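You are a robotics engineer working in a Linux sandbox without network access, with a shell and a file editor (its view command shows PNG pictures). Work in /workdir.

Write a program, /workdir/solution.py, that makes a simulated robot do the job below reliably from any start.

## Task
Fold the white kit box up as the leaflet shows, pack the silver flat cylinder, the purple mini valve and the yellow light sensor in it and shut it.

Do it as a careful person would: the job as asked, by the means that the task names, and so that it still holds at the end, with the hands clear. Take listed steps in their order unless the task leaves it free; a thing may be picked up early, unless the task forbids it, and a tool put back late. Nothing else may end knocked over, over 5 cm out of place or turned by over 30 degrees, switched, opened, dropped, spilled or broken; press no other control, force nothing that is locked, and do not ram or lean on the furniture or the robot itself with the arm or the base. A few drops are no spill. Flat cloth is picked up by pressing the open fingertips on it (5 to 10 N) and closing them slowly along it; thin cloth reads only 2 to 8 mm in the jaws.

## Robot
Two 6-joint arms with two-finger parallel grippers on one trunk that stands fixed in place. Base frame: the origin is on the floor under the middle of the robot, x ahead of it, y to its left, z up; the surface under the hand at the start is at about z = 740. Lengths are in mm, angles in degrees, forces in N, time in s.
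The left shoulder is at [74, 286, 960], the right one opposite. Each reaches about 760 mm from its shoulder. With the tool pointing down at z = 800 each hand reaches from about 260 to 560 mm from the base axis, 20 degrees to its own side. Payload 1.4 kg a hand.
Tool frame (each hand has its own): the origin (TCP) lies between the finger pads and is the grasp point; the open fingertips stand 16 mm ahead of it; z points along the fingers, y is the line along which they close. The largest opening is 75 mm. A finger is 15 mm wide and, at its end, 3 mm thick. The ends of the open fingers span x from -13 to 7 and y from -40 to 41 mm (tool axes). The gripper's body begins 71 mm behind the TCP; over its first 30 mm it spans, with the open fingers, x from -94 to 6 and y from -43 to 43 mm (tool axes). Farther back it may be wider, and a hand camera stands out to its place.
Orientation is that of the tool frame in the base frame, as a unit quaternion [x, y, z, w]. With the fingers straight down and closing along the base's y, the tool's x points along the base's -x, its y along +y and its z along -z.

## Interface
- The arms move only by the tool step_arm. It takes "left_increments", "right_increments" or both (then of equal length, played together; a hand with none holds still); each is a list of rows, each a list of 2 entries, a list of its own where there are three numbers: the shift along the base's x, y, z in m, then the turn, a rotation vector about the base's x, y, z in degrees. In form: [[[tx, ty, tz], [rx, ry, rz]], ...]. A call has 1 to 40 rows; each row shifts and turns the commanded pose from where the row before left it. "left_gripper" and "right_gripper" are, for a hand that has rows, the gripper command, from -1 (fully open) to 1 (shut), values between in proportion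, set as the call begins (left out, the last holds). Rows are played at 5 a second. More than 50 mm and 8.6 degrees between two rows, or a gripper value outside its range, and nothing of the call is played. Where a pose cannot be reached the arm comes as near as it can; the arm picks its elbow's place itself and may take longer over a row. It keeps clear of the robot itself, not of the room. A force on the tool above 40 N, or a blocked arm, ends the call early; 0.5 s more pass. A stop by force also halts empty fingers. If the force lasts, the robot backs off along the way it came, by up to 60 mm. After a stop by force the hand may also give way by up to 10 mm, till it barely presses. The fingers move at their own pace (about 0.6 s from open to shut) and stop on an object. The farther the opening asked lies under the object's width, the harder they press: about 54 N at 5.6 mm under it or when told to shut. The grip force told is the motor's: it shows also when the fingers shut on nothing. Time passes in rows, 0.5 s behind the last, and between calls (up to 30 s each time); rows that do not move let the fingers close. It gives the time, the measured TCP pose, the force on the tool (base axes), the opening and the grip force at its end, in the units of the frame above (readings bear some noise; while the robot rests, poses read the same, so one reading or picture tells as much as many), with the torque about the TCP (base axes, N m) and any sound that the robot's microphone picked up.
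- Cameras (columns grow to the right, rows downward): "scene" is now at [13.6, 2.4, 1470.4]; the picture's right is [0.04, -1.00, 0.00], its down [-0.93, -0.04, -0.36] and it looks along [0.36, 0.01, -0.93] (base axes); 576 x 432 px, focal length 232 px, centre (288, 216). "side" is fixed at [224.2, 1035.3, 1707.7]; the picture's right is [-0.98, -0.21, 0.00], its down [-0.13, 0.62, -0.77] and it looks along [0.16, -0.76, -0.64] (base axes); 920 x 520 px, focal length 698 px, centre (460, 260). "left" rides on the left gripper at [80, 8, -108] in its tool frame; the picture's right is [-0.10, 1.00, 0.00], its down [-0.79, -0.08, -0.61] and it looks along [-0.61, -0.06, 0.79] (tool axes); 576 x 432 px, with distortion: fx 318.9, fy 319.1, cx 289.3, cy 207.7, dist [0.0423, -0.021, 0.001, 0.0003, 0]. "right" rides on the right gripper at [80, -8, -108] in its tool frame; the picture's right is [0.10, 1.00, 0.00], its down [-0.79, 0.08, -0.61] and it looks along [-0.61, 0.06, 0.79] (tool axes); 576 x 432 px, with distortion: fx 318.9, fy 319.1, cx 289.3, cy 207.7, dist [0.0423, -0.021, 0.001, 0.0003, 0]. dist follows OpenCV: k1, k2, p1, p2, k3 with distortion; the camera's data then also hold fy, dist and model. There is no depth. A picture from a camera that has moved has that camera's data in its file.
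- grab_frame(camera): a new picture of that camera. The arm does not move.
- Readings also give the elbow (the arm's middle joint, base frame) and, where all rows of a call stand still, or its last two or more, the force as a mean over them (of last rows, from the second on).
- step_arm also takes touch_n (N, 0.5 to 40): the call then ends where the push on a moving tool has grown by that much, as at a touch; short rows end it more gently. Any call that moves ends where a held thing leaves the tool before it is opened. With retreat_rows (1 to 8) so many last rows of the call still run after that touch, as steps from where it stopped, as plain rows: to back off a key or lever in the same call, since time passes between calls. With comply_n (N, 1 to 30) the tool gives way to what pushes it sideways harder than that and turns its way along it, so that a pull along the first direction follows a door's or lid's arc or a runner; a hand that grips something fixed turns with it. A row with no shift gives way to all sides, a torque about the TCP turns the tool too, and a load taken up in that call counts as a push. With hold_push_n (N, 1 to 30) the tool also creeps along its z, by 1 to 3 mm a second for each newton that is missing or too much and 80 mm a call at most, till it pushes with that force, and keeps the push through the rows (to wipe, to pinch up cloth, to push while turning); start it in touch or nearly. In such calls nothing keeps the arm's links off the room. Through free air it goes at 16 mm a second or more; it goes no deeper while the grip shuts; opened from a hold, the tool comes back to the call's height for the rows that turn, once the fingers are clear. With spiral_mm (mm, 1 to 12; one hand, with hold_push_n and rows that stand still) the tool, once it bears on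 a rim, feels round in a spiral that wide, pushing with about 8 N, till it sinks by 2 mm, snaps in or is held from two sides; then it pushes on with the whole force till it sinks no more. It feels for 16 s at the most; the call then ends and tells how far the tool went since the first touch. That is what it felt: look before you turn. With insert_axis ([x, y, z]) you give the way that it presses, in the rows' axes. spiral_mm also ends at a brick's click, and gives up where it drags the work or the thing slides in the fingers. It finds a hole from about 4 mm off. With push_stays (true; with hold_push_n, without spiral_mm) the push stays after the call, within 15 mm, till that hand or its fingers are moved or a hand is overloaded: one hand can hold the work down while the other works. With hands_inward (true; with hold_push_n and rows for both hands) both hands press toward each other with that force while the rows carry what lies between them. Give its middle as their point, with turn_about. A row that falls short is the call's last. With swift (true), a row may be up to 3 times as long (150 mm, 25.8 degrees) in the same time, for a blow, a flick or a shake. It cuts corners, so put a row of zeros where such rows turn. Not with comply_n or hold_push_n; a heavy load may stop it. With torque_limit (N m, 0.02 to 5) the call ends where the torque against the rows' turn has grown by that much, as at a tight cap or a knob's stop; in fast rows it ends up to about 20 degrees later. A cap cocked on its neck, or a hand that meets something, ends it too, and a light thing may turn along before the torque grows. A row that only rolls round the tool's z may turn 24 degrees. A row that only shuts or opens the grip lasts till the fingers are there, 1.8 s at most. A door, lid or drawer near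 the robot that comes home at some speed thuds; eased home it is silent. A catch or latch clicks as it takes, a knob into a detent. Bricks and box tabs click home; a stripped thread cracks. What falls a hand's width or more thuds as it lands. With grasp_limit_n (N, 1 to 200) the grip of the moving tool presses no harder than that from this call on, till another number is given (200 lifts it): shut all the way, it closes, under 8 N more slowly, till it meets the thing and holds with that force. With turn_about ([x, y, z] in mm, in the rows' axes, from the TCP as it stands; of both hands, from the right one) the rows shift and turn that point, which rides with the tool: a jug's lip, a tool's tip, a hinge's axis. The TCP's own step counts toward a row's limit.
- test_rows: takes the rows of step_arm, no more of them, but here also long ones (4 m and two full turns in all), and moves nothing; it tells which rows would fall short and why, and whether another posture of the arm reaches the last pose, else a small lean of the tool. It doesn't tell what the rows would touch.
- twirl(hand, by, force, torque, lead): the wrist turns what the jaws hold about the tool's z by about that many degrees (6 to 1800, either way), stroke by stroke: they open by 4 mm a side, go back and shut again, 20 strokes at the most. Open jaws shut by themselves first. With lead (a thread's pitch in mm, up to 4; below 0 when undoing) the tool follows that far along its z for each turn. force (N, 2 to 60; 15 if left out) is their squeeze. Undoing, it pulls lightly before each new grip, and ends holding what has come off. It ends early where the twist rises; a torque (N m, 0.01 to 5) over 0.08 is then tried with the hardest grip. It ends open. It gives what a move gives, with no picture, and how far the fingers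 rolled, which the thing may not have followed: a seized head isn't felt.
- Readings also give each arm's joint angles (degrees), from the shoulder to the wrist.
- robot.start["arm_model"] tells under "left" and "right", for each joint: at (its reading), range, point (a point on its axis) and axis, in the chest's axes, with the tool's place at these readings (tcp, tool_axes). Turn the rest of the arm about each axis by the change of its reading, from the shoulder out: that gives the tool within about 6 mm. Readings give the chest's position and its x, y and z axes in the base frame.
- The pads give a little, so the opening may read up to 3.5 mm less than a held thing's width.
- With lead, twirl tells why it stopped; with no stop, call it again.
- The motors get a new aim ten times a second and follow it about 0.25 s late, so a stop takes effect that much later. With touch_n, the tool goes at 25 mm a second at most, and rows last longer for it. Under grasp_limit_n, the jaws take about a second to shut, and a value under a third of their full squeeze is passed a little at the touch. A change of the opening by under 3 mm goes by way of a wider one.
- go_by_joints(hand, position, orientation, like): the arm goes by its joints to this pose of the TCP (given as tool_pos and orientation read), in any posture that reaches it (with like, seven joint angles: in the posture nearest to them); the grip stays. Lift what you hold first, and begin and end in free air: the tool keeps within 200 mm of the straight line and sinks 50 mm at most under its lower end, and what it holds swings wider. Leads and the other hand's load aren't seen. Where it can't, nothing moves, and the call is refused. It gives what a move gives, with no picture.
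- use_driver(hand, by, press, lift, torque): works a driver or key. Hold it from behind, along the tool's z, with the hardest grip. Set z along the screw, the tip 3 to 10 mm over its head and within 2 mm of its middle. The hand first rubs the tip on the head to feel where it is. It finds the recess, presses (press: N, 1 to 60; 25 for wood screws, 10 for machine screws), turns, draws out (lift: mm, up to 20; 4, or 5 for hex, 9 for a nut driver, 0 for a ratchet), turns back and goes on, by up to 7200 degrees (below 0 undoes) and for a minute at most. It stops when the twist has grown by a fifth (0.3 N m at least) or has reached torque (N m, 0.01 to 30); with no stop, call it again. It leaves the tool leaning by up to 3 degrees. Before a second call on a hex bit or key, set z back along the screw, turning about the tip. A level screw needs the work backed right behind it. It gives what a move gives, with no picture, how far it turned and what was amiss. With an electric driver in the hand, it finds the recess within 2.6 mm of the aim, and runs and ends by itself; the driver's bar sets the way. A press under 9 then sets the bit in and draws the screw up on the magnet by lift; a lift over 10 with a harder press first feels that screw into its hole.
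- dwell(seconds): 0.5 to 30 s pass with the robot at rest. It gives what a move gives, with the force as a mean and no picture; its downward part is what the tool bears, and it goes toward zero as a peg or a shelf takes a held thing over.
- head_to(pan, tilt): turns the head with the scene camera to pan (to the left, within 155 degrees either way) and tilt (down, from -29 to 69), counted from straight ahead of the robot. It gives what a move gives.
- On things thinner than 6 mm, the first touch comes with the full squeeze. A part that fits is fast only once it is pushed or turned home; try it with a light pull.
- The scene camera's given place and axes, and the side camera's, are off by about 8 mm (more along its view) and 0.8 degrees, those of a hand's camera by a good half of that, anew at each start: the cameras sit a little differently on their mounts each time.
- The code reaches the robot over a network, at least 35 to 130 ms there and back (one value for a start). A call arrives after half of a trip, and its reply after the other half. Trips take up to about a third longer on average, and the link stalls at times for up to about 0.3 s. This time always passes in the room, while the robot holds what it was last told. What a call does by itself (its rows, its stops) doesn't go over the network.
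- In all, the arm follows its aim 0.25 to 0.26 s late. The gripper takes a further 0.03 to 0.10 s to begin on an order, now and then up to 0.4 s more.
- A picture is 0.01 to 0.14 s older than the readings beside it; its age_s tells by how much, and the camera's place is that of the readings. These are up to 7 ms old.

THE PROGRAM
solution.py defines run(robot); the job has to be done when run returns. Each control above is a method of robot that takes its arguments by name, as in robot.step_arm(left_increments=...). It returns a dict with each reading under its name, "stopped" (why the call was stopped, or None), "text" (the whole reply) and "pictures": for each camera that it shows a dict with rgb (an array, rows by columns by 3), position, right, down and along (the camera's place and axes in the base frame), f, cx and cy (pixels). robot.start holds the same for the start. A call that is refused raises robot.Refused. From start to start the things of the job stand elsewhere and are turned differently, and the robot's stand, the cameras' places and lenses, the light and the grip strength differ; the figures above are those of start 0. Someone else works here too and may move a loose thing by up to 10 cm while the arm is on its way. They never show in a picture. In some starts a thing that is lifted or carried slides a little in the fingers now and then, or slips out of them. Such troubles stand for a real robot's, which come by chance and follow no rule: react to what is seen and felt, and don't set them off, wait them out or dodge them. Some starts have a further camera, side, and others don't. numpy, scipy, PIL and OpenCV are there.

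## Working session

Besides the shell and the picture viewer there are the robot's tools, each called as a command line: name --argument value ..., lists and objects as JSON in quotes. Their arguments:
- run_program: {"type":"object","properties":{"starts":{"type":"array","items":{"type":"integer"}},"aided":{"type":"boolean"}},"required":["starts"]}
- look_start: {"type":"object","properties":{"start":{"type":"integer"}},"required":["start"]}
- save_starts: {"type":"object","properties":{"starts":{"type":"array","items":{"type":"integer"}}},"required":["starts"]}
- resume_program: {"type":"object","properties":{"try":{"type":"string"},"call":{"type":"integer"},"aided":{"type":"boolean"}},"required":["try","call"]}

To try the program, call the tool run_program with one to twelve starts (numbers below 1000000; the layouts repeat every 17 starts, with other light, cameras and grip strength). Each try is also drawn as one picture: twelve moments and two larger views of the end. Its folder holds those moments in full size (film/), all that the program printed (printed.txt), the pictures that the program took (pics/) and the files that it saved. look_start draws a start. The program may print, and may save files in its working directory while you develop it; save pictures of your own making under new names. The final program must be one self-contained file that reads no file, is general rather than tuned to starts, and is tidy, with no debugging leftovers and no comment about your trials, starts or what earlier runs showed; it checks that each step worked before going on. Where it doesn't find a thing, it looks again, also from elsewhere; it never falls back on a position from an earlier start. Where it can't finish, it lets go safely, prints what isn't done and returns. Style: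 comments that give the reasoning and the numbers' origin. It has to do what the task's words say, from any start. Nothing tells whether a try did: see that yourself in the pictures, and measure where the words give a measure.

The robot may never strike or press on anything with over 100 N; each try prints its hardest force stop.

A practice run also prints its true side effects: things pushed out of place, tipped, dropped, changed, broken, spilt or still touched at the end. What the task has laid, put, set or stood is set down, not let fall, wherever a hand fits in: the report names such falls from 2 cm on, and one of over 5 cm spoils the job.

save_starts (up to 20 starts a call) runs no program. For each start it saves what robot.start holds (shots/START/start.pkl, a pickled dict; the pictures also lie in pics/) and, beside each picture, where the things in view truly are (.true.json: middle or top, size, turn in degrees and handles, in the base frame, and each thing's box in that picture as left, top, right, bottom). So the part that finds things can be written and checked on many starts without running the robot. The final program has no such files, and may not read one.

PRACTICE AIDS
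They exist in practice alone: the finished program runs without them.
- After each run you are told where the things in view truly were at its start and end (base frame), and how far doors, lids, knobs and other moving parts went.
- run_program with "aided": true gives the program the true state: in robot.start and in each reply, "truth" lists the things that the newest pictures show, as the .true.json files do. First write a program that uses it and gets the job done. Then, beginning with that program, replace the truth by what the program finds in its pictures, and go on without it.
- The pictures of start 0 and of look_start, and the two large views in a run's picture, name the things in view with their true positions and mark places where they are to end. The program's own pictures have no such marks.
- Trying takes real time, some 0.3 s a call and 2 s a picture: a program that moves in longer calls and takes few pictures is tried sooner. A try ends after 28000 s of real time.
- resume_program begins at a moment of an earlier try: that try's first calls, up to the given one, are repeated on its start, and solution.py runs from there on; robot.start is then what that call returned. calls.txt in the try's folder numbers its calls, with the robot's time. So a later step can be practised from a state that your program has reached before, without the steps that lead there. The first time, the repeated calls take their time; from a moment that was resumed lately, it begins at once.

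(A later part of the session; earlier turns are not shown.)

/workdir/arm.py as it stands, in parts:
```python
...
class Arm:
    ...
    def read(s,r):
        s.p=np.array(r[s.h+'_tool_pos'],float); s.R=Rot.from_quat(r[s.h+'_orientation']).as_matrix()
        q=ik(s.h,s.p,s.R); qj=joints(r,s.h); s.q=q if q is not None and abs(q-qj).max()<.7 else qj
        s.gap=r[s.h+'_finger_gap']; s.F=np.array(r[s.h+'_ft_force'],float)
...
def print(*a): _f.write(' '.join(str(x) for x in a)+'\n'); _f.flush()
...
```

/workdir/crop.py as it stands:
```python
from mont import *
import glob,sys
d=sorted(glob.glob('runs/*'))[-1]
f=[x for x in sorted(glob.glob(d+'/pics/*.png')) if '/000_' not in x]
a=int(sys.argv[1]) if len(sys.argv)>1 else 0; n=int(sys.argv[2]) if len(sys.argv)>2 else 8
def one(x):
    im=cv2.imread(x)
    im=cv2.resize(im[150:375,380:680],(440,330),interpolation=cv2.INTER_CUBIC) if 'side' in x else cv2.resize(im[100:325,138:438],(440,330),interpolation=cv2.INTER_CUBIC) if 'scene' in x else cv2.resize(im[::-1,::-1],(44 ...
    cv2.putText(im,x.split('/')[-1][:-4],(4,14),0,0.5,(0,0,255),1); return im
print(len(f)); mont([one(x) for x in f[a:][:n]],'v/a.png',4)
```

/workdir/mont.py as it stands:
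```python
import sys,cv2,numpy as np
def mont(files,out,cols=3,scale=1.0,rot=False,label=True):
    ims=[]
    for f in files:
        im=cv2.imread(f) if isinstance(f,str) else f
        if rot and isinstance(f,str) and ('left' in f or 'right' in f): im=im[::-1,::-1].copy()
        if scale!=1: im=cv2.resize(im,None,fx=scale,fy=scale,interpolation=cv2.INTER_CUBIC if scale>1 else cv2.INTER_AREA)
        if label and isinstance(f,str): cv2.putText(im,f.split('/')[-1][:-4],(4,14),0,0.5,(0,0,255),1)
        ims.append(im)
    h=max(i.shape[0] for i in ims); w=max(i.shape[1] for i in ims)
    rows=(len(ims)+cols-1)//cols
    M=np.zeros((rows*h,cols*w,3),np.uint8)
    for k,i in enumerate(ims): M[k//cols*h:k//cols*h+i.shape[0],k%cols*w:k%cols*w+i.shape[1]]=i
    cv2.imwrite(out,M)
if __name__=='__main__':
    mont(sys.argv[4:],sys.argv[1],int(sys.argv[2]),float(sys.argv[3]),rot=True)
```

```bash
cd /workdir; cat > lg <<'E'
#!/bin/bash
python3 - "$@" <<'P'
import sys,glob,re
d=sorted(glob.glob('/workdir/runs/*'))[-1] if len(sys.argv)<2 else sys.argv[1]
t=open(d+'/log.txt').read().replace('\n      box',' | box').replace('.0,',',').replace('.0]',']').replace(' tilt 0','')
print(re.sub(r'\[ +','[',re.sub(' +',' ',t)))
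P
E
chmod +x lg; ./lg; python3 crop.py 0 8
```

```text
5 l tip [333.5 -86.3 741.3] err [-2.5 3.7 -0.7] [0.7 0.3 0.2] F [-2.6 2.1 21.7] gap 0.0
TILT 20
11 r tip [334. -293.7 747.9] err [1. -2. -0.7] [-0.5 -0.2 -0.5] F [0. -0.2 4.1] gap 49.9
12 r tip [334. -279.6 748.6] err [0.8 -0.9 0. ] [-0.5 -0.2 0.3] F [4.8 -5.3 -1.6] gap 50.2 | box [336, -121, 741] yaw -1.0
14 r tip [333.4 -278.1 749. ] err [0.2 0.5 0.4] [-0.4 -0.1 0.1] F [3.3 -7.6 -1.6] gap 50.5 | box [336, -121, 741] yaw -1.0
15 r tip [333.2 -277.2 749.5] err [-0.1 1.5 1. ] [-0.3 0.2 -0.1] F [2.7 -10.2 -2.1] gap 50.8 | box [336, -121, 741] yaw -1.0
16 r tip [333. -277.6 751.5] err [-0.3 1. -1.1] [-0.4 0.1 -0.1] F [1.5 -7.7 -3.1] gap 50.8 | box [336, -121, 741] yaw -1.0, front wall=1
17 r tip [328.5 -251.8 764.7] err [-4.8 26.9 8.1] [5.6 1.3 -0. ] F [2.3 -1. -3.4] gap 50.0 | box [336, -121, 741] yaw -1.0, wall top=1
19 r tip [325.9 -250.6 767.9] err [-7.4 28.1 6.4] [6. 2.2 -0.4] F [0.9 -0.4 -3.7] gap 50.0 | box [336, -121, 741] yaw -1.0, wall top=1
20 r tip [325. -250.6 775.9] err [-8.2 28.1 6.4] [6. 2.3 -0.3] F [-0.5 0.4 -3.9] gap 50.0 | box [336, -121, 741] yaw -1.0, wall top=1 | box [336, -121, 741] yaw -1.0, wall top=1
TILT 40
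27 r tip [335.4 -297.8 755.3] err [2.5 -1.3 -1.7] [0.1 -0.5 0.2] F [-0.6 0.8 3. ] gap 49.9
28 r tip [332. -283.2 756.1] err [-1.2 0.4 -0.9] [0.2 0.4 0. ] F [4.3 -5.4 -2.7] gap 50.2 | box [337, -121, 741] yaw -1.0
30 r tip [331.7 -282. 756.7] err [-1.5 1.5 -0.3] [0.4 0.5 -0.1] F [2.7 -8.5 -2.5] gap 50.4 | box [337, -121, 741] yaw -1.0
31 r tip [331.7 -281.2 757. ] err [-1.5 2.3 0. ] [0.5 0.6 -0.3] F [0.7 -10.4 -3.6] gap 50.5 | box [337, -121, 741] yaw -1.0
32 r tip [331.6 -281.4 759.7] err [-1.6 2.1 -1.3] [0.4 0.6 -0.3] F [0.5 -7.3 -4.5] gap 50.5 | box [337, -121, 741] yaw -1.0, front wall=2
33 r tip [331.9 -278.4 767.4] err [-1.3 5.1 2.4] [1.3 0.6 -0.3] F [0.9 -6.5 -5. ] gap 50.3 | box [337, -121, 741] yaw -1.0, inner wall=3, wall top=3, front wall=6
35 r tip [332. -277.6 772.7] err [-1.1 5.9 2.7] [1.6 0.6 -0.4] F [0.7 -6.2 -3.8] gap 50.3 | box [337, -121, 741] yaw -1.0, inner wall=4, wall top=5, front wall=8
36 r tip [330.6 -269.3 783.6] err [-2.6 14.2 5.6] [3.7 1.2 -0.7] F [1.5 -3.3 -5.6] gap 50.2 | box [337, -121, 741] yaw -1.0, inner wall=6, wall top=8, front wall=14 | box [337, -121, 741] yaw -1.0
TILT 58
43 r tip [334.2 -305.1 760.4] err [0.4 -2. -2.3] [-0.8 -0.6 0.4] F [-4.8 1.4 4.9] gap 49.8
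44 r tip [335.3 -288.4 761.4] err [1.2 1.7 -1.3] [-0.1 -1. 0.4] F [1.6 -3.1 -2. ] gap 50.0 | box [337, -121, 741] yaw -1.0
46 r tip [335.6 -286.7 761.8] err [1.5 3.4 -0.9] [-0. -0.6 0.3] F [1.3 -6.9 -2. ] gap 50.2 | box [337, -121, 741] yaw -1.0
47 r tip [335.7 -286. 762.1] err [1.6 4.1 -0.7] [0.2 -0.4 0.1] F [2.3 -9.3 -3.2] gap 50.3 | box [337, -121, 741] yaw -1.0
48 r tip [335.7 -286.2 765.1] err [1.6 3.9 -1.7] [0.2 -0.4 0.1] F [2.1 -5.9 -3.9] gap 50.3 | box [337, -121, 741] yaw -1.0, front wall=1
49 r tip [335.7 -286. 769.4] err [1.6 4.1 -1.4] [0.3 -0.3 0.1] F [3.5 -6. -4. ] gap 50.3 | box [337, -121, 741] yaw -1.0, inner wall=2, wall top=2, front wall=3
51 r tip [335.9 -285.3 776.2] err [1.8 4.8 0.4] [0.7 -0. -0.2] F [3.9 -8.2 -4. ] gap 50.2 | box [337, -121, 741] yaw -1.0, inner wall=3, wall top=3, front wall=5
52 r tip [335.9 -283.7 785.3] err [1.9 6.4 1.5] [1.4 0.3 -0.4] F [3.3 -7. -4.4] gap 50.2 | box [337, -121, 741] yaw -1.0, inner wall=5, wall top=5, front wall=8 | box [337, -121, 741] yaw -1.0
TILT 45
56 r tip [336.1 -303.1 754.4] err [2.2 -4.9 -4.4] [-1.7 -0.7 0.4] F [-2.7 -0.5 11.3] gap 49.4
57 r tip [340. -290.7 756.2] err [5.9 -5.5 -2.6] [-1.9 -1.6 0.4] F [1.2 -4.6 -0.4] gap 49.9 | box [337, -121, 741] yaw -1.0
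59 r tip [338.9 -282.9 757.1] err [4.8 2.3 -1.7] [-0.7 -2. 0.9] F [1.8 -7.4 3.7] gap 50.2 | box [337, -121, 741] yaw -1.0
60 r tip [339. -282.7 757.6] err [4.8 2.5 -1.2] [-0.6 -1.8 0.9] F [-0.3 -5.8 1.1] gap 50.3 | box [337, -121, 741] yaw -1.0
61 r tip [338.8 -282.5 760.3] err [4.7 2.7 -2.5] [-0.5 -1.5 0.7] F [1.4 -5.1 -3.7] gap 50.4 | box [337, -121, 741] yaw -1.0
62 r tip [338.9 -282.4 764.5] err [4.8 2.7 -2.3] [-0.2 -1.5 0.7] F [2.8 -6.1 -3.8] gap 50.4 | box [337, -121, 741] yaw -1.0, inner wall=1, wall top=2, front wall=2
64 r tip [339. -282. 769.9] err [4.8 3.2 -1.9] [0.2 -1.3 0.5] F [1.3 -4.3 -4.5] gap 50.4 | box [337, -121, 741] yaw -1.0, inner wall=3, wall top=3, front wall=4
65 r tip [339.4 -279.8 782. ] err [5.3 5.4 2.2] [1. -1.1 0. ] F [4.1 -5.8 -4.3] gap 50.3 | box [337, -121, 741] yaw -1.0, inner wall=5, wall top=6, front wall=8 | box [337, -121, 741] yaw -1.0

8
```

View /workdir/v/a.png

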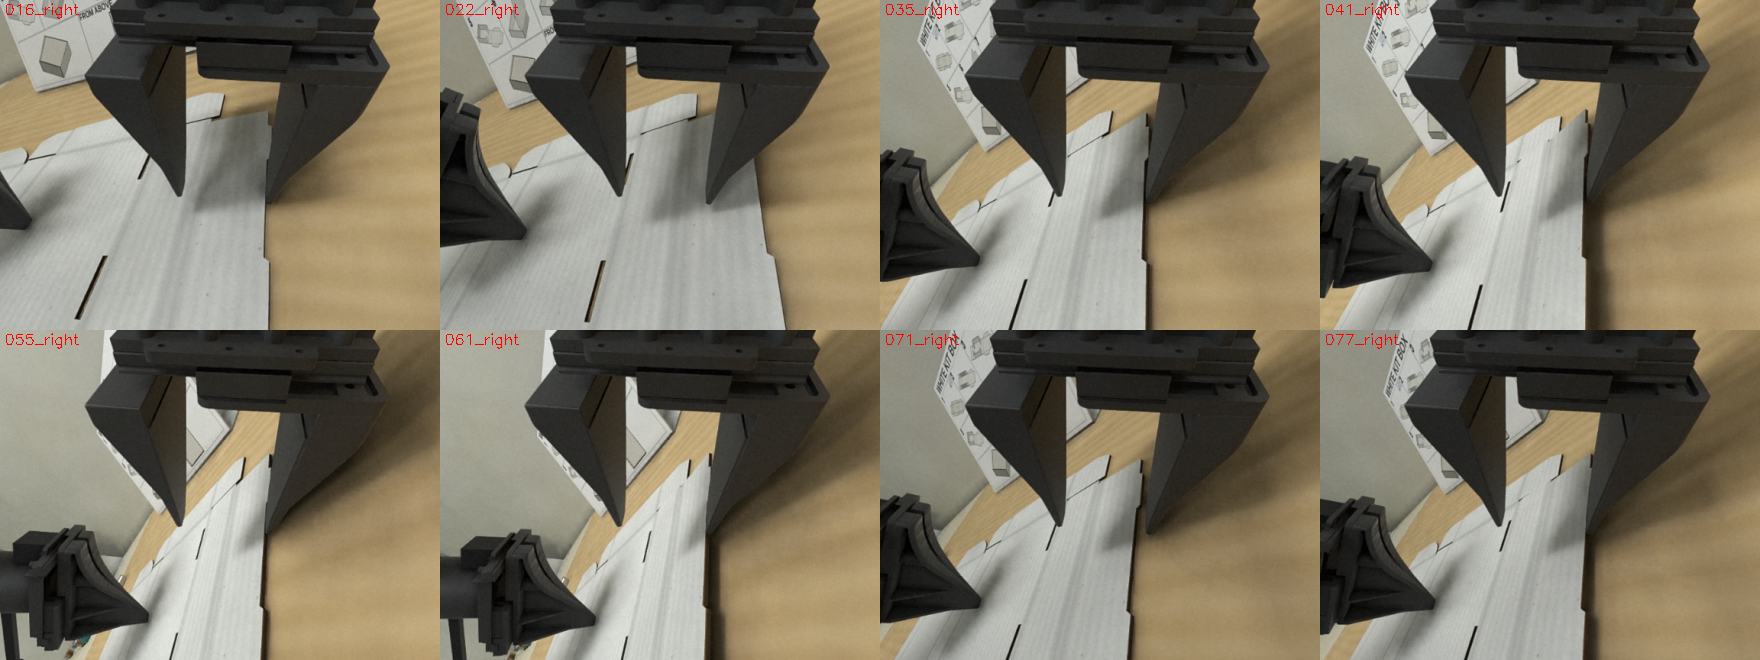

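```bash
cd /workdir; ls; cat kin.py arm.py
```

```text
arm.py
bot.py
calib_outline.py
cam.py
crop.py
e.py
errfit.py
ident.py
kin.py
last
lg
lib0.py
model.py
mont.py
pics
runs
shots
solution.py
start0
v
import numpy as np, cv2, pickle
from scipy.spatial.transform import Rotation as Rot
np.set_printoptions(precision=1,suppress=True,linewidth=200)
def RV(v): return Rot.from_rotvec(np.radians(np.asarray(v,float))).as_matrix()
def RX(a): return RV([a,0,0])
def RY(a): return RV([0,a,0])
def RZ(a): return RV([0,0,a])
def rotvec(R): return np.degrees(Rot.from_matrix(R).as_rotvec())
DOWN=np.array([[-1.,0,0],[0,1,0],[0,0,-1]])
SIDE={'left':1,'right':-1}
LIM=np.array([[-148,173],[-88,118],[2,175],[-88,88],[2,178],[-118,118]],float)
def ik(h,p,R):
    s=SIDE[h]; x,z=R[:,0],R[:,2]
    W=np.asarray(p,float)-44*x-166.3*z-[60,300*s,960]
    az=np.arctan2(W[1],W[0]); e=np.array([np.cos(az),np.sin(az),0]); n=np.array([-e[1],e[0],0])
    pitch=np.arctan2(-z[2],z@e)
    yaw=np.arcsin(np.clip(z@n,-1,1))
    r=W@e-20-74*np.cos(pitch); hgt=W[2]+74*np.sin(pitch)
    a,b=264.,np.hypot(245,60); d=np.hypot(r,hgt)
    c=(a*a+b*b-d*d)/(2*a*b)
    if abs(c)>1: return None
    inner=np.arccos(c); up=np.arctan2(hgt,r)+np.arccos((a*a+d*d-b*b)/(2*a*d))
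    q2=90-np.degrees(up)
    fore=np.degrees(up-(np.pi-inner))-np.degrees(np.arctan2(60,245))
    q3=90-fore-q2
    q4=np.degrees(pitch)+fore
    x0=-(e*np.sin(pitch)+np.array([0,0,1])*np.cos(pitch))
    roll=np.degrees(np.arctan2(np.cross(x0,x)@z,x0@x))
    return np.array([-s*np.degrees(az),q2,q3,q4,90+s*np.degrees(yaw),-s*roll])
def margin(h,p,R):
    q=ik(h,p,R)
    if q is None: return -99.
    m=np.minimum(q-LIM[:,0],LIM[:,1]-q); m[2]=min(m[2],q[2]-20)
    return m.min()
def tool(az,tilt=0,roll=0):
    """z leans by tilt toward azimuth az; roll 0 has the camera on the near/lower side"""
    return RZ(az)@RY(-tilt)@DOWN@RZ(roll)
def azim(h,p): return np.degrees(np.arctan2(p[1]-300*SIDE[h],p[0]-60))
def fk(h,q):
    """TCP, tool axes and the Jacobian (mm and radians) at joint angles q in degrees"""
    s=SIDE[h]; R=np.eye(3); p=np.array([60.,300*s,960]); ax=[];pt=[]
    for a,ang,off in (([0,0,-s],q[0],[20,0,0]),([0,1,0],q[1],[0,0,264]),([0,1,0],q[2]-90,[245,0,60]),([0,1,0],q[3],[74,0,0]),([0,0,s],q[4]-90,[0,0,0]),([-s,0,0],q[5],[166.3,0,-44])):
        ax.append(R@a); pt.append(p); R=R@RV(np.array(a)*ang); p=p+R@off
    ax=np.array(ax); pt=np.array(pt)
    return p,R@np.array([[0,0,1],[0,1,0],[-1,0,0.]]),np.vstack([np.cross(ax,p-pt).T,ax.T])
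def joints(last,h): return np.delete(np.array(last[h+'_joint angles'],float),2)
KP=np.array([80,80,80,10,10,10.]); FRICTION=np.array([.25,1.25,.75,.55,.55,.55]); TIP=16.
class Arm:
    def __init__(s,hand,reading):
        s.h=hand; s.offset=np.zeros(6); s.sag=np.zeros(6)
        s.up=FRICTION.copy(); s.dn=-FRICTION; s.way=np.zeros(6); s.force=np.zeros(3)
        s.read(reading); s.resync()
    def read(s,r):
        s.p=np.array(r[s.h+'_tool_pos'],float); s.R=Rot.from_quat(r[s.h+'_orientation']).as_matrix()
        q=ik(s.h,s.p,s.R); qj=joints(r,s.h); s.q=q if q is not None and abs(q-qj).max()<.7 else qj
        s.gap=r[s.h+'_finger_gap']; s.F=np.array(r[s.h+'_ft_force'],float)
    def resync(s):
        s.cmd=(s.p,s.R); s.qcmd=s.q.copy(); s.qdes=s.q.copy(); s.way[:]=0; s.force=np.zeros(3); s.aim=s.tip()
    def bend(s,q): return s.offset+s.sag*fk(s.h,q)[2][2]/1000
    def tip(s,q=None):
        q=s.q if q is None else q
        p,R,_=fk(s.h,q+s.bend(q)); return p+TIP*R[:,2],R
    def solve(s,p,R):
        q=ik(s.h,p-TIP*R[:,2],R)
        assert q is not None and margin(s.h,p-TIP*R[:,2],R)>0,('unreachable',s.h,p,q)
        return q-s.bend(q-s.bend(q))
    def lead(s): return (s.up+s.dn)/2+s.way*(s.up-s.dn)/2
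    def command(s,q,force):
        s.way=np.clip(s.way+(q-s.qdes)/.2,-1,1); s.qdes=q; s.force=force
        p,R,J=fk(s.h,q+s.bend(q)); Jt=J[:3]+np.cross(J[3:].T,TIP*R[:,2]).T
        return q+s.lead()+np.degrees(Jt.T@force/1000/KP)
    def line(s,way,step=25,ang=6):
        """joint commands along straight lines through way: (tip, axes[, force])"""
        out=[]
        for w in way:
            p,R=np.asarray(w[0],float),w[1]; F=np.asarray(w[2],float) if len(w)>2 else np.zeros(3)
            p0,R0=s.aim; F0=s.force; rv=rotvec(R@R0.T)
            n=int(max(1,np.ceil(np.linalg.norm(p-p0)/step),np.ceil(np.linalg.norm(rv)/ang),np.ceil(np.linalg.norm(F-F0)/4)))
            for t in np.arange(1,n+1)/n: out.append(s.command(s.solve(p0+t*(p-p0),RV(t*rv)@R0),F0+t*(F-F0)))
            s.aim=(p,R)
        return out
    def swing(s,p,R):
        q0,q1=s.qdes,s.solve(np.asarray(p,float),R); n=int(max(1,np.ceil((abs(q1-q0)/[4,4,5,7,7,7]).max())))
        s.aim=(np.asarray(p,float),R)
        return [s.command(q0+t*(q1-q0),np.zeros(3)) for t in np.arange(1,n+1)/n]
    def rows(s,qs):
        rows=[]
        for q in qs:
            p,R,_=fk(s.h,q); d,w=p-s.cmd[0],rotvec(R@s.cmd[1].T)
            n=int(max(1,np.ceil(np.linalg.norm(d)/48),np.ceil(np.linalg.norm(w)/8.4)))
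            rows+=[[(d/n/1000).tolist(),(w/n).tolist()]]*n; s.cmd=(p,R); s.qcmd=q
        return rows
STILL=[[0,0,0],[0,0,0]]
class Rig:
    def __init__(s,robot):
        s.r=robot; s.last=robot.start; s.arm={h:Arm(h,robot.start) for h in SIDE}; s.n=0; s.log=[]
    def play(s,plans,grip=None,wait=2,**k):
        rows={h:s.arm[h].rows(q) for h,q in plans.items()}; n=max(len(r) for r in rows.values())+wait
        for h in rows: rows[h]+=[STILL]*(n-len(rows[h]))
        for h,g in (grip or {}).items(): k[h+'_gripper']=g
        for i in range(0,n,40):
            s.last=s.r.step_arm(**{h+'_increments':r[i:i+40] for h,r in rows.items()},**k); s.n+=1
            for a in s.arm.values(): a.read(s.last)
            if s.last['stopped'] or 'out of reach' in s.last['text'] or 'fell short' in s.last['text']:
                print('STOP',s.extra())
                for h in rows: s.arm[h].resync()
                return False
        if s.extra(): print('   note',s.extra())
        return True
    def extra(s):
        known=('time','left_','right_','chest','head pan','left joints allow','right joints allow')
        return [l[:250] for l in s.last['text'].split('\n') if not l.startswith(known)] or ''
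    def move(s,h,*way,step=25,ang=6,grip=None,wait=2,say=True,**k):
        ok=s.play({h:s.arm[h].line(way,step,ang)},None if grip is None else {h:grip},wait,**k)
        if say: s.say(h)
        return ok
    def swing(s,h,p,R,grip=None,wait=2): return s.play({h:s.arm[h].swing(p,R)},None if grip is None else {h:grip},wait)
    def settle(s,h,tol=1.,tries=3):
        a=s.arm[h]
        for _ in range(tries):
            if np.linalg.norm(a.tip()[0]-a.aim[0])<tol: break
            e=a.qdes-a.q; lag=a.qcmd-a.q
            a.up=np.where(a.way>.99,np.clip(lag,FRICTION*.2-.3,FRICTION*2+.3),a.up); a.dn=np.where(a.way<-.99,np.clip(lag,-FRICTION*2-.3,.3-FRICTION*.2),a.dn)
            a.way=np.where(abs(e)>.08,np.sign(e),a.way)
            s.play({h:[a.command(a.qdes,a.force)]},wait=2)
    def say(s,h):
        a=s.arm[h]; p,R=a.tip(); print(s.n,h[0],'tip',p,'err',p-a.aim[0],rotvec(R@a.aim[1].T),'F',a.F,'gap',a.gap)
    def pic(s,cam,tag=''):
        r=s.r.grab_frame(camera=cam); s.n+=1; s.truth=r.get('truth')
        s.log.append(dict(n=s.n,tag=tag,cam=cam,pic=r['pictures'][cam],last={k:v for k,v in s.last.items() if k not in('pictures',)},truth=r.get('truth')))
        if s.truth: s.last['truth']=s.truth
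        return r['pictures'][cam]
    def angles(s):
        o=[]
        for t in s.last.get('truth') or []:
            if t['name']=='white kit box': o.insert(0,f"box {t['centre']} yaw {t['yaw']} tilt {t['tilt']}")
            elif abs(t.get('now',0))>1: o.append(f"{t['name'][14:]}={t['now']:.0f}")
        print('     ',', '.join(o))
    def save(s): pickle.dump(s.log,open('log.pkl','wb'))
_f=open('log.txt','w')
def print(*a): _f.write(' '.join(str(x) for x in a)+'\n'); _f.flush()
def run(robot):
    b=Rig(robot)
    try: main(b)
    finally: b.save()
```

```bash
cd /workdir; cat e.py; cat model.py; cat cam.py; cat lg; cat last; cat crop.py; cat calib_outline.py
```

```text
def boxpose(b):
    t={x['name']:x for x in b.last['truth']}['white kit box']; return np.array(t['centre'][:2]+[740.]),RZ(t['yaw'])
def main(b):
    RL=tool(-55,20); L=[336,-90]
    b.move('left',(L+[765],RL),grip=1,say=0); b.settle('left')
    b.move('left',(L+[742],RL),(L+[742],RL,[0,0,-18]),step=8)
    for tilt,fz in ((20,2),(40,2),(58,2),(45,8)):
        c,Rb=boxpose(b)
        R=Rb@RX(tilt)@DOWN   # z leans toward +y; lower finger is at +y_tool*? 
        low=-R[:,1] if R[2,1]>0 else R[:,1]
        def at(v,z,F=(0,0,0),gap=50): return (c+Rb@[0,v,z]-low*(gap/2+3),R,F)
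        b.swing('right',at(-200,50)[0],R,grip=-.33); b.move('right',at(-197,8),say=0); b.settle('right')
        print('TILT',tilt)
        b.move('right',at(-197,-1,[0,0,-fz]),step=4)
        b.move('right',at(-184,-1,[0,1+fz*.7,-fz]),step=4); b.angles(); b.pic('right')
        b.move('right',at(-184,-1,[0,5+fz*.7,-fz]),step=4); b.angles()
        b.move('right',at(-184,-1,[0,9,-fz/2]),step=4); b.angles()
        for z in (3,7,12,20):
            b.move('right',at(-184,z,[0,7,0]),step=2); b.angles()
            if z==7: b.pic('right')
        b.move('right',at(-205,30),step=10,say=0); b.angles()
def _sym(pts): return pts+[(-u,v) for u,v in pts[::-1]]
def _panels():
    P={'base':(None,_sym([(91.5,-81.5),(91.5,81.5)]),None,None),
       'back':('base',_sym([(91.5,81.5),(91.5,129.5)]),(0,81.5),(0,1)),
       'lid':('back',_sym([(87,129.5),(87,282.6)]),(0,129.5),(0,1)),
       'flap':('lid',_sym([(84,282.6),(74,322)]),(0,282.6),(0,1)),
       'front':('base',_sym([(91.5,-129.5),(91.5,-81.5)]),(0,-81.5),(0,-1)),
       'top':('front',_sym([(87,-136.4),(87,-129.5)]),(0,-129.5),(0,-1)),
       'inner':('top',_sym([(87,-181),(87,-136.4)]),(0,-136.4),(0,-1))}
    for s,k in((1,'+'),(-1,'-')):
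        m=lambda pts:[(s*u,v) for u,v in pts][::s]
        P['side'+k]=('base',m([(91.5,-78.3),(140,-78.3),(140,78.3),(91.5,78.3)]),(91.5*s,0),(s,0))
        P['fear'+k]=('side'+k,m([(94,-136.5),(129,-136.5),(138.5,-119),(138.5,-78.3),(94,-78.3)]),(0,-78.3),(0,-1))
        P['bear'+k]=('side'+k,m([(94,78.3),(138.5,78.3),(138.5,114),(129,132.5),(94,132.5)]),(0,78.3),(0,1))
        P['wing'+k]=('lid',m([(87,136),(97,139),(107,146),(118,160),(127,178),(127,255),(87,274)]),(87*s,0),(s,0))
    return {n:(p,np.array(poly,float),h,d) for n,(p,poly,h,d) in P.items()}
PANELS=_panels()
class Cam:
    def __init__(s,pic):
        s.p=np.array(pic['position'],float)
        u,_,vt=np.linalg.svd(np.array([pic['right'],pic['down'],pic['along']],float).T); s.R=u@vt
        s.f=np.array([pic['f'],pic.get('fy',pic['f'])],float); s.c=np.array([pic['cx'],pic['cy']],float)
        s.dist=np.array(pic.get('dist',np.zeros(5)),float); s.rgb=pic['rgb']
    def project(s,P,p=None,R=None):
        X=(np.asarray(P,float)-(s.p if p is None else p))@(s.R if R is None else R)
        z=np.maximum(X[...,2],1e-3); x=X[...,0]/z; y=X[...,1]/z; r=np.minimum(x*x+y*y,2.5)
        k1,k2,p1,p2,k3=s.dist; g=1+r*(k1+r*(k2+r*k3))
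        return np.stack([x*g+2*p1*x*y+p2*(r+2*x*x),y*g+p1*(r+2*y*y)+2*p2*x*y],-1)*s.f+s.c
#!/bin/bash
python3 - "$@" <<'P'
import sys,glob,re
d=sorted(glob.glob('/workdir/runs/*'))[-1] if len(sys.argv)<2 else sys.argv[1]
t=open(d+'/log.txt').read().replace('\n      box',' | box').replace('.0,',',').replace('.0]',']').replace(' tilt 0','')
print(re.sub(r'\[ +','[',re.sub(' +',' ',t)))
P
#!/bin/bash
ls -d /workdir/runs/* | tail -${1:-1}
from mont import *
import glob,sys
d=sorted(glob.glob('runs/*'))[-1]
f=[x for x in sorted(glob.glob(d+'/pics/*.png')) if '/000_' not in x]
a=int(sys.argv[1]) if len(sys.argv)>1 else 0; n=int(sys.argv[2]) if len(sys.argv)>2 else 8
def one(x):
    im=cv2.imread(x)
    im=cv2.resize(im[150:375,380:680],(440,330),interpolation=cv2.INTER_CUBIC) if 'side' in x else cv2.resize(im[100:325,138:438],(440,330),interpolation=cv2.INTER_CUBIC) if 'scene' in x else cv2.resize(im[::-1,::-1],(440,330),interpolation=cv2.INTER_AREA)
    cv2.putText(im,x.split('/')[-1][:-4],(4,14),0,0.5,(0,0,255),1); return im
print(len(f)); mont([one(x) for x in f[a:][:n]],'v/a.png',4)
# bundle adjustment of the half outline over many hand pictures of the flat blank
from kin import *
exec(open('cam.py').read())
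from scipy.optimize import least_squares
from scipy.ndimage import map_coordinates
import scipy.sparse as sp
H=np.array([(0,-181),(28,-181),(29,-184),(61,-184),(62,-181),(87,-181),(87,-129.5),(91.5,-129.5),(91.5,-81.5),(94,-78.3),(94,-136.5),(129,-136.5),(138.5,-119),(138.5,-78.3),(140,-78.3),(140,78.3),(138.5,78.3),(138.5,114),(129,132.5),(94,132.5),(94,78.3),(91.5,81.5),(91.5,129.5),(87,129.5),(87,136),(97,139),(107,146),(118,160),(127,178),(127,255),(87,274),(88,282.6),(84,282.6),(74,322),(0,322)],float)
SL=np.array([(27,-74.5),(63,-74.5),(63,-79),(27,-79)],float)
V0=np.vstack([H,SL]); n=len(H)
E=[(i,i+1) for i in range(n-1)]+[(n+i,n+(i+1)%4) for i in range(4)]
S=[(a,b,t,s) for a,b in E for s in(1,-1) for L in [np.linalg.norm(V0[a]-V0[b])] if L>6 for t in np.linspace(2/L,1-2/L,max(2,int(L/4)))]
A,Bi,T,SG=[np.array(x) for x in zip(*S)]
def pts(V):
    p=V[A]*(1-T[:,None])+V[Bi]*T[:,None]; d=V[Bi]-V[A]; nn=np.c_[d[:,1],-d[:,0]]; nn/=np.linalg.norm(nn,axis=1)[:,None]
    m=np.c_[SG,np.ones(len(SG))]; return np.c_[p*m,0*T],np.c_[nn*m,0*T]
def white(rgb):
    f=cv2.GaussianBlur(rgb.astype(np.float32),(0,0),0.7); return f[...,2]-0.45*f[...,0],f.max(2)
def match(cam,W,p,R,P,N,rng):
    x=cam.project(P,p,R); t=cam.project(P+np.cross([0,0,1],N)*.5,p,R)-x; nn=np.c_[t[:,1],-t[:,0]]; nn/=np.linalg.norm(nn,axis=1)[:,None]+1e-9
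    nn*=np.sign(((cam.project(P+N*.5,p,R)-x)*nn).sum(1))[:,None]
    k=np.arange(-rng-1,rng+1.01,.5); X=x[:,None]+k[None,:,None]*nn[:,None]
    w=map_coordinates(W[0],[X[...,1],X[...,0]],order=1,cval=np.nan); v=map_coordinates(W[1],[X[...,1],X[...,0]],order=1,cval=np.nan)
    g=np.nan_to_num(w[:,:-4]-w[:,4:]); g[~(cv2.erode(np.nan_to_num(v),np.ones((1,9)))[:,2:-2]>(60 if rng>4 else 0))]=0
    j=np.clip((g*(1-.3*(k[2:-2]/rng)**2)).argmax(1),1,g.shape[1]-2); i=np.arange(len(x))
    a,b,c=g[i,j-1],g[i,j],g[i,j+1]; o=k[2:-2][j]+.5*np.clip(.5*(a-c)/np.minimum(a-2*b+c,-1e-6),-1,1)
    ok=(b>14)&(((P-p)@R)[:,2]>40)
    return ok,x+o[:,None]*nn,nn
def fit(cam,W,p,R,P,N,rngs):
    for rng in rngs:
        ok,y,nn=match(cam,W,p,R,P,N,rng)
        f=lambda z:np.r_[((cam.project(P[ok],p+z[:3],RV(z[3:])@R)-y[ok])*nn[ok]).sum(1),z*.1]
        z=least_squares(f,np.zeros(6),loss='cauchy',f_scale=max(.5,rng/6)).x; p,R=p+z[:3],RV(z[3:])@R
    return p,R,ok,y,nn,f(z)[:-6]
if __name__=='__main__':
    views=[]
    for d in ('runs/003_start0','runs/007_start9'):
        for e in pickle.load(open(d+'/log.pkl','rb')):
            if 'pic' in e and e['tag'] in('blank',''):
                c,a=([336,-121,743],-.75) if 'start0' in d else ([349,-75.4,743],1.7)
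                cam=Cam(e['pic']); Rb=RZ(a); W=white(cam.rgb); P,N=pts(V0)
                p0,R0=Rb.T@(cam.p-c),Rb.T@cam.R
                best=None
                for dz in ((0,0,0),(2,0,0),(-2,0,0),(0,2,0),(0,-2,0)):
                    r=fit(cam,W,p0,RV(dz)@R0,P,N,(25,16,10,6,4,3)); sc=(abs(r[5])<1).sum()
                    if best is None or sc>best[0]: best=(sc,r)
                if best[0]>70: views.append([cam,W,best[1][0],best[1][1],e,c,Rb])
    V=V0.copy()
    for it in range(4):
        P,N=pts(V); M=[]
        for v in views:
            v[2],v[3],ok,y,nn,_=fit(*v[:4],P,N,(3,2.5)); M.append((ok,y,nn))
        def f(z):
            Vz=V0+z[:V0.size].reshape(-1,2); P,_=pts(Vz); o=[]
            for v,(ok,y,nn),c in zip(views,M,z[V0.size:].reshape(-1,6)):
                o.append(((v[0].project(P[ok],v[2]+c[:3],RV(c[3:])@v[3])-y[ok])*nn[ok]).sum(1))
            return np.r_[np.hstack(o),z[:V0.size]*.3,(Vz[14:16,0]-140)*30,(Vz[-5,1]-322)*30,(Vz[[14,15],1]-[-78.3,78.3])*30,(Vz[[8,21],1]-[-81.5,81.5])*3]
        r=least_squares(f,np.r_[(V-V0).ravel(),np.zeros(6*len(views))],loss='soft_l1',f_scale=.4,max_nfev=12)
        V=V0+r.x[:V0.size].reshape(-1,2)
        for v,c in zip(views,r.x[V0.size:].reshape(-1,6)): v[2],v[3]=v[2]+c[:3],RV(c[3:])@v[3]
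        print(len(views),np.median(abs(r.fun)))
    print([tuple(x) for x in V.round(1).tolist()])
    out=[]
    for cam,W,p,R,e,c,Rb in views:
        h=e['cam']; pw,Rw=Rb@p+c,Rb@R; dR=Rw@cam.R.T; tcp=np.array(e['last'][h+'_tool_pos']); Q=Rot.from_quat(e['last'][h+'_orientation']).as_matrix()
        dt=pw+dR@(tcp-cam.p)-tcp
        print(h[0],joints(e['last'],h).round(0),'dTCP',dt,'rot',rotvec(dR),'tool axes',Q.T@dt,Q.T@rotvec(dR))
        out.append((h,e['last'],dt,dR,c))
    pickle.dump(out,open('v/errs.pkl','wb'))
```

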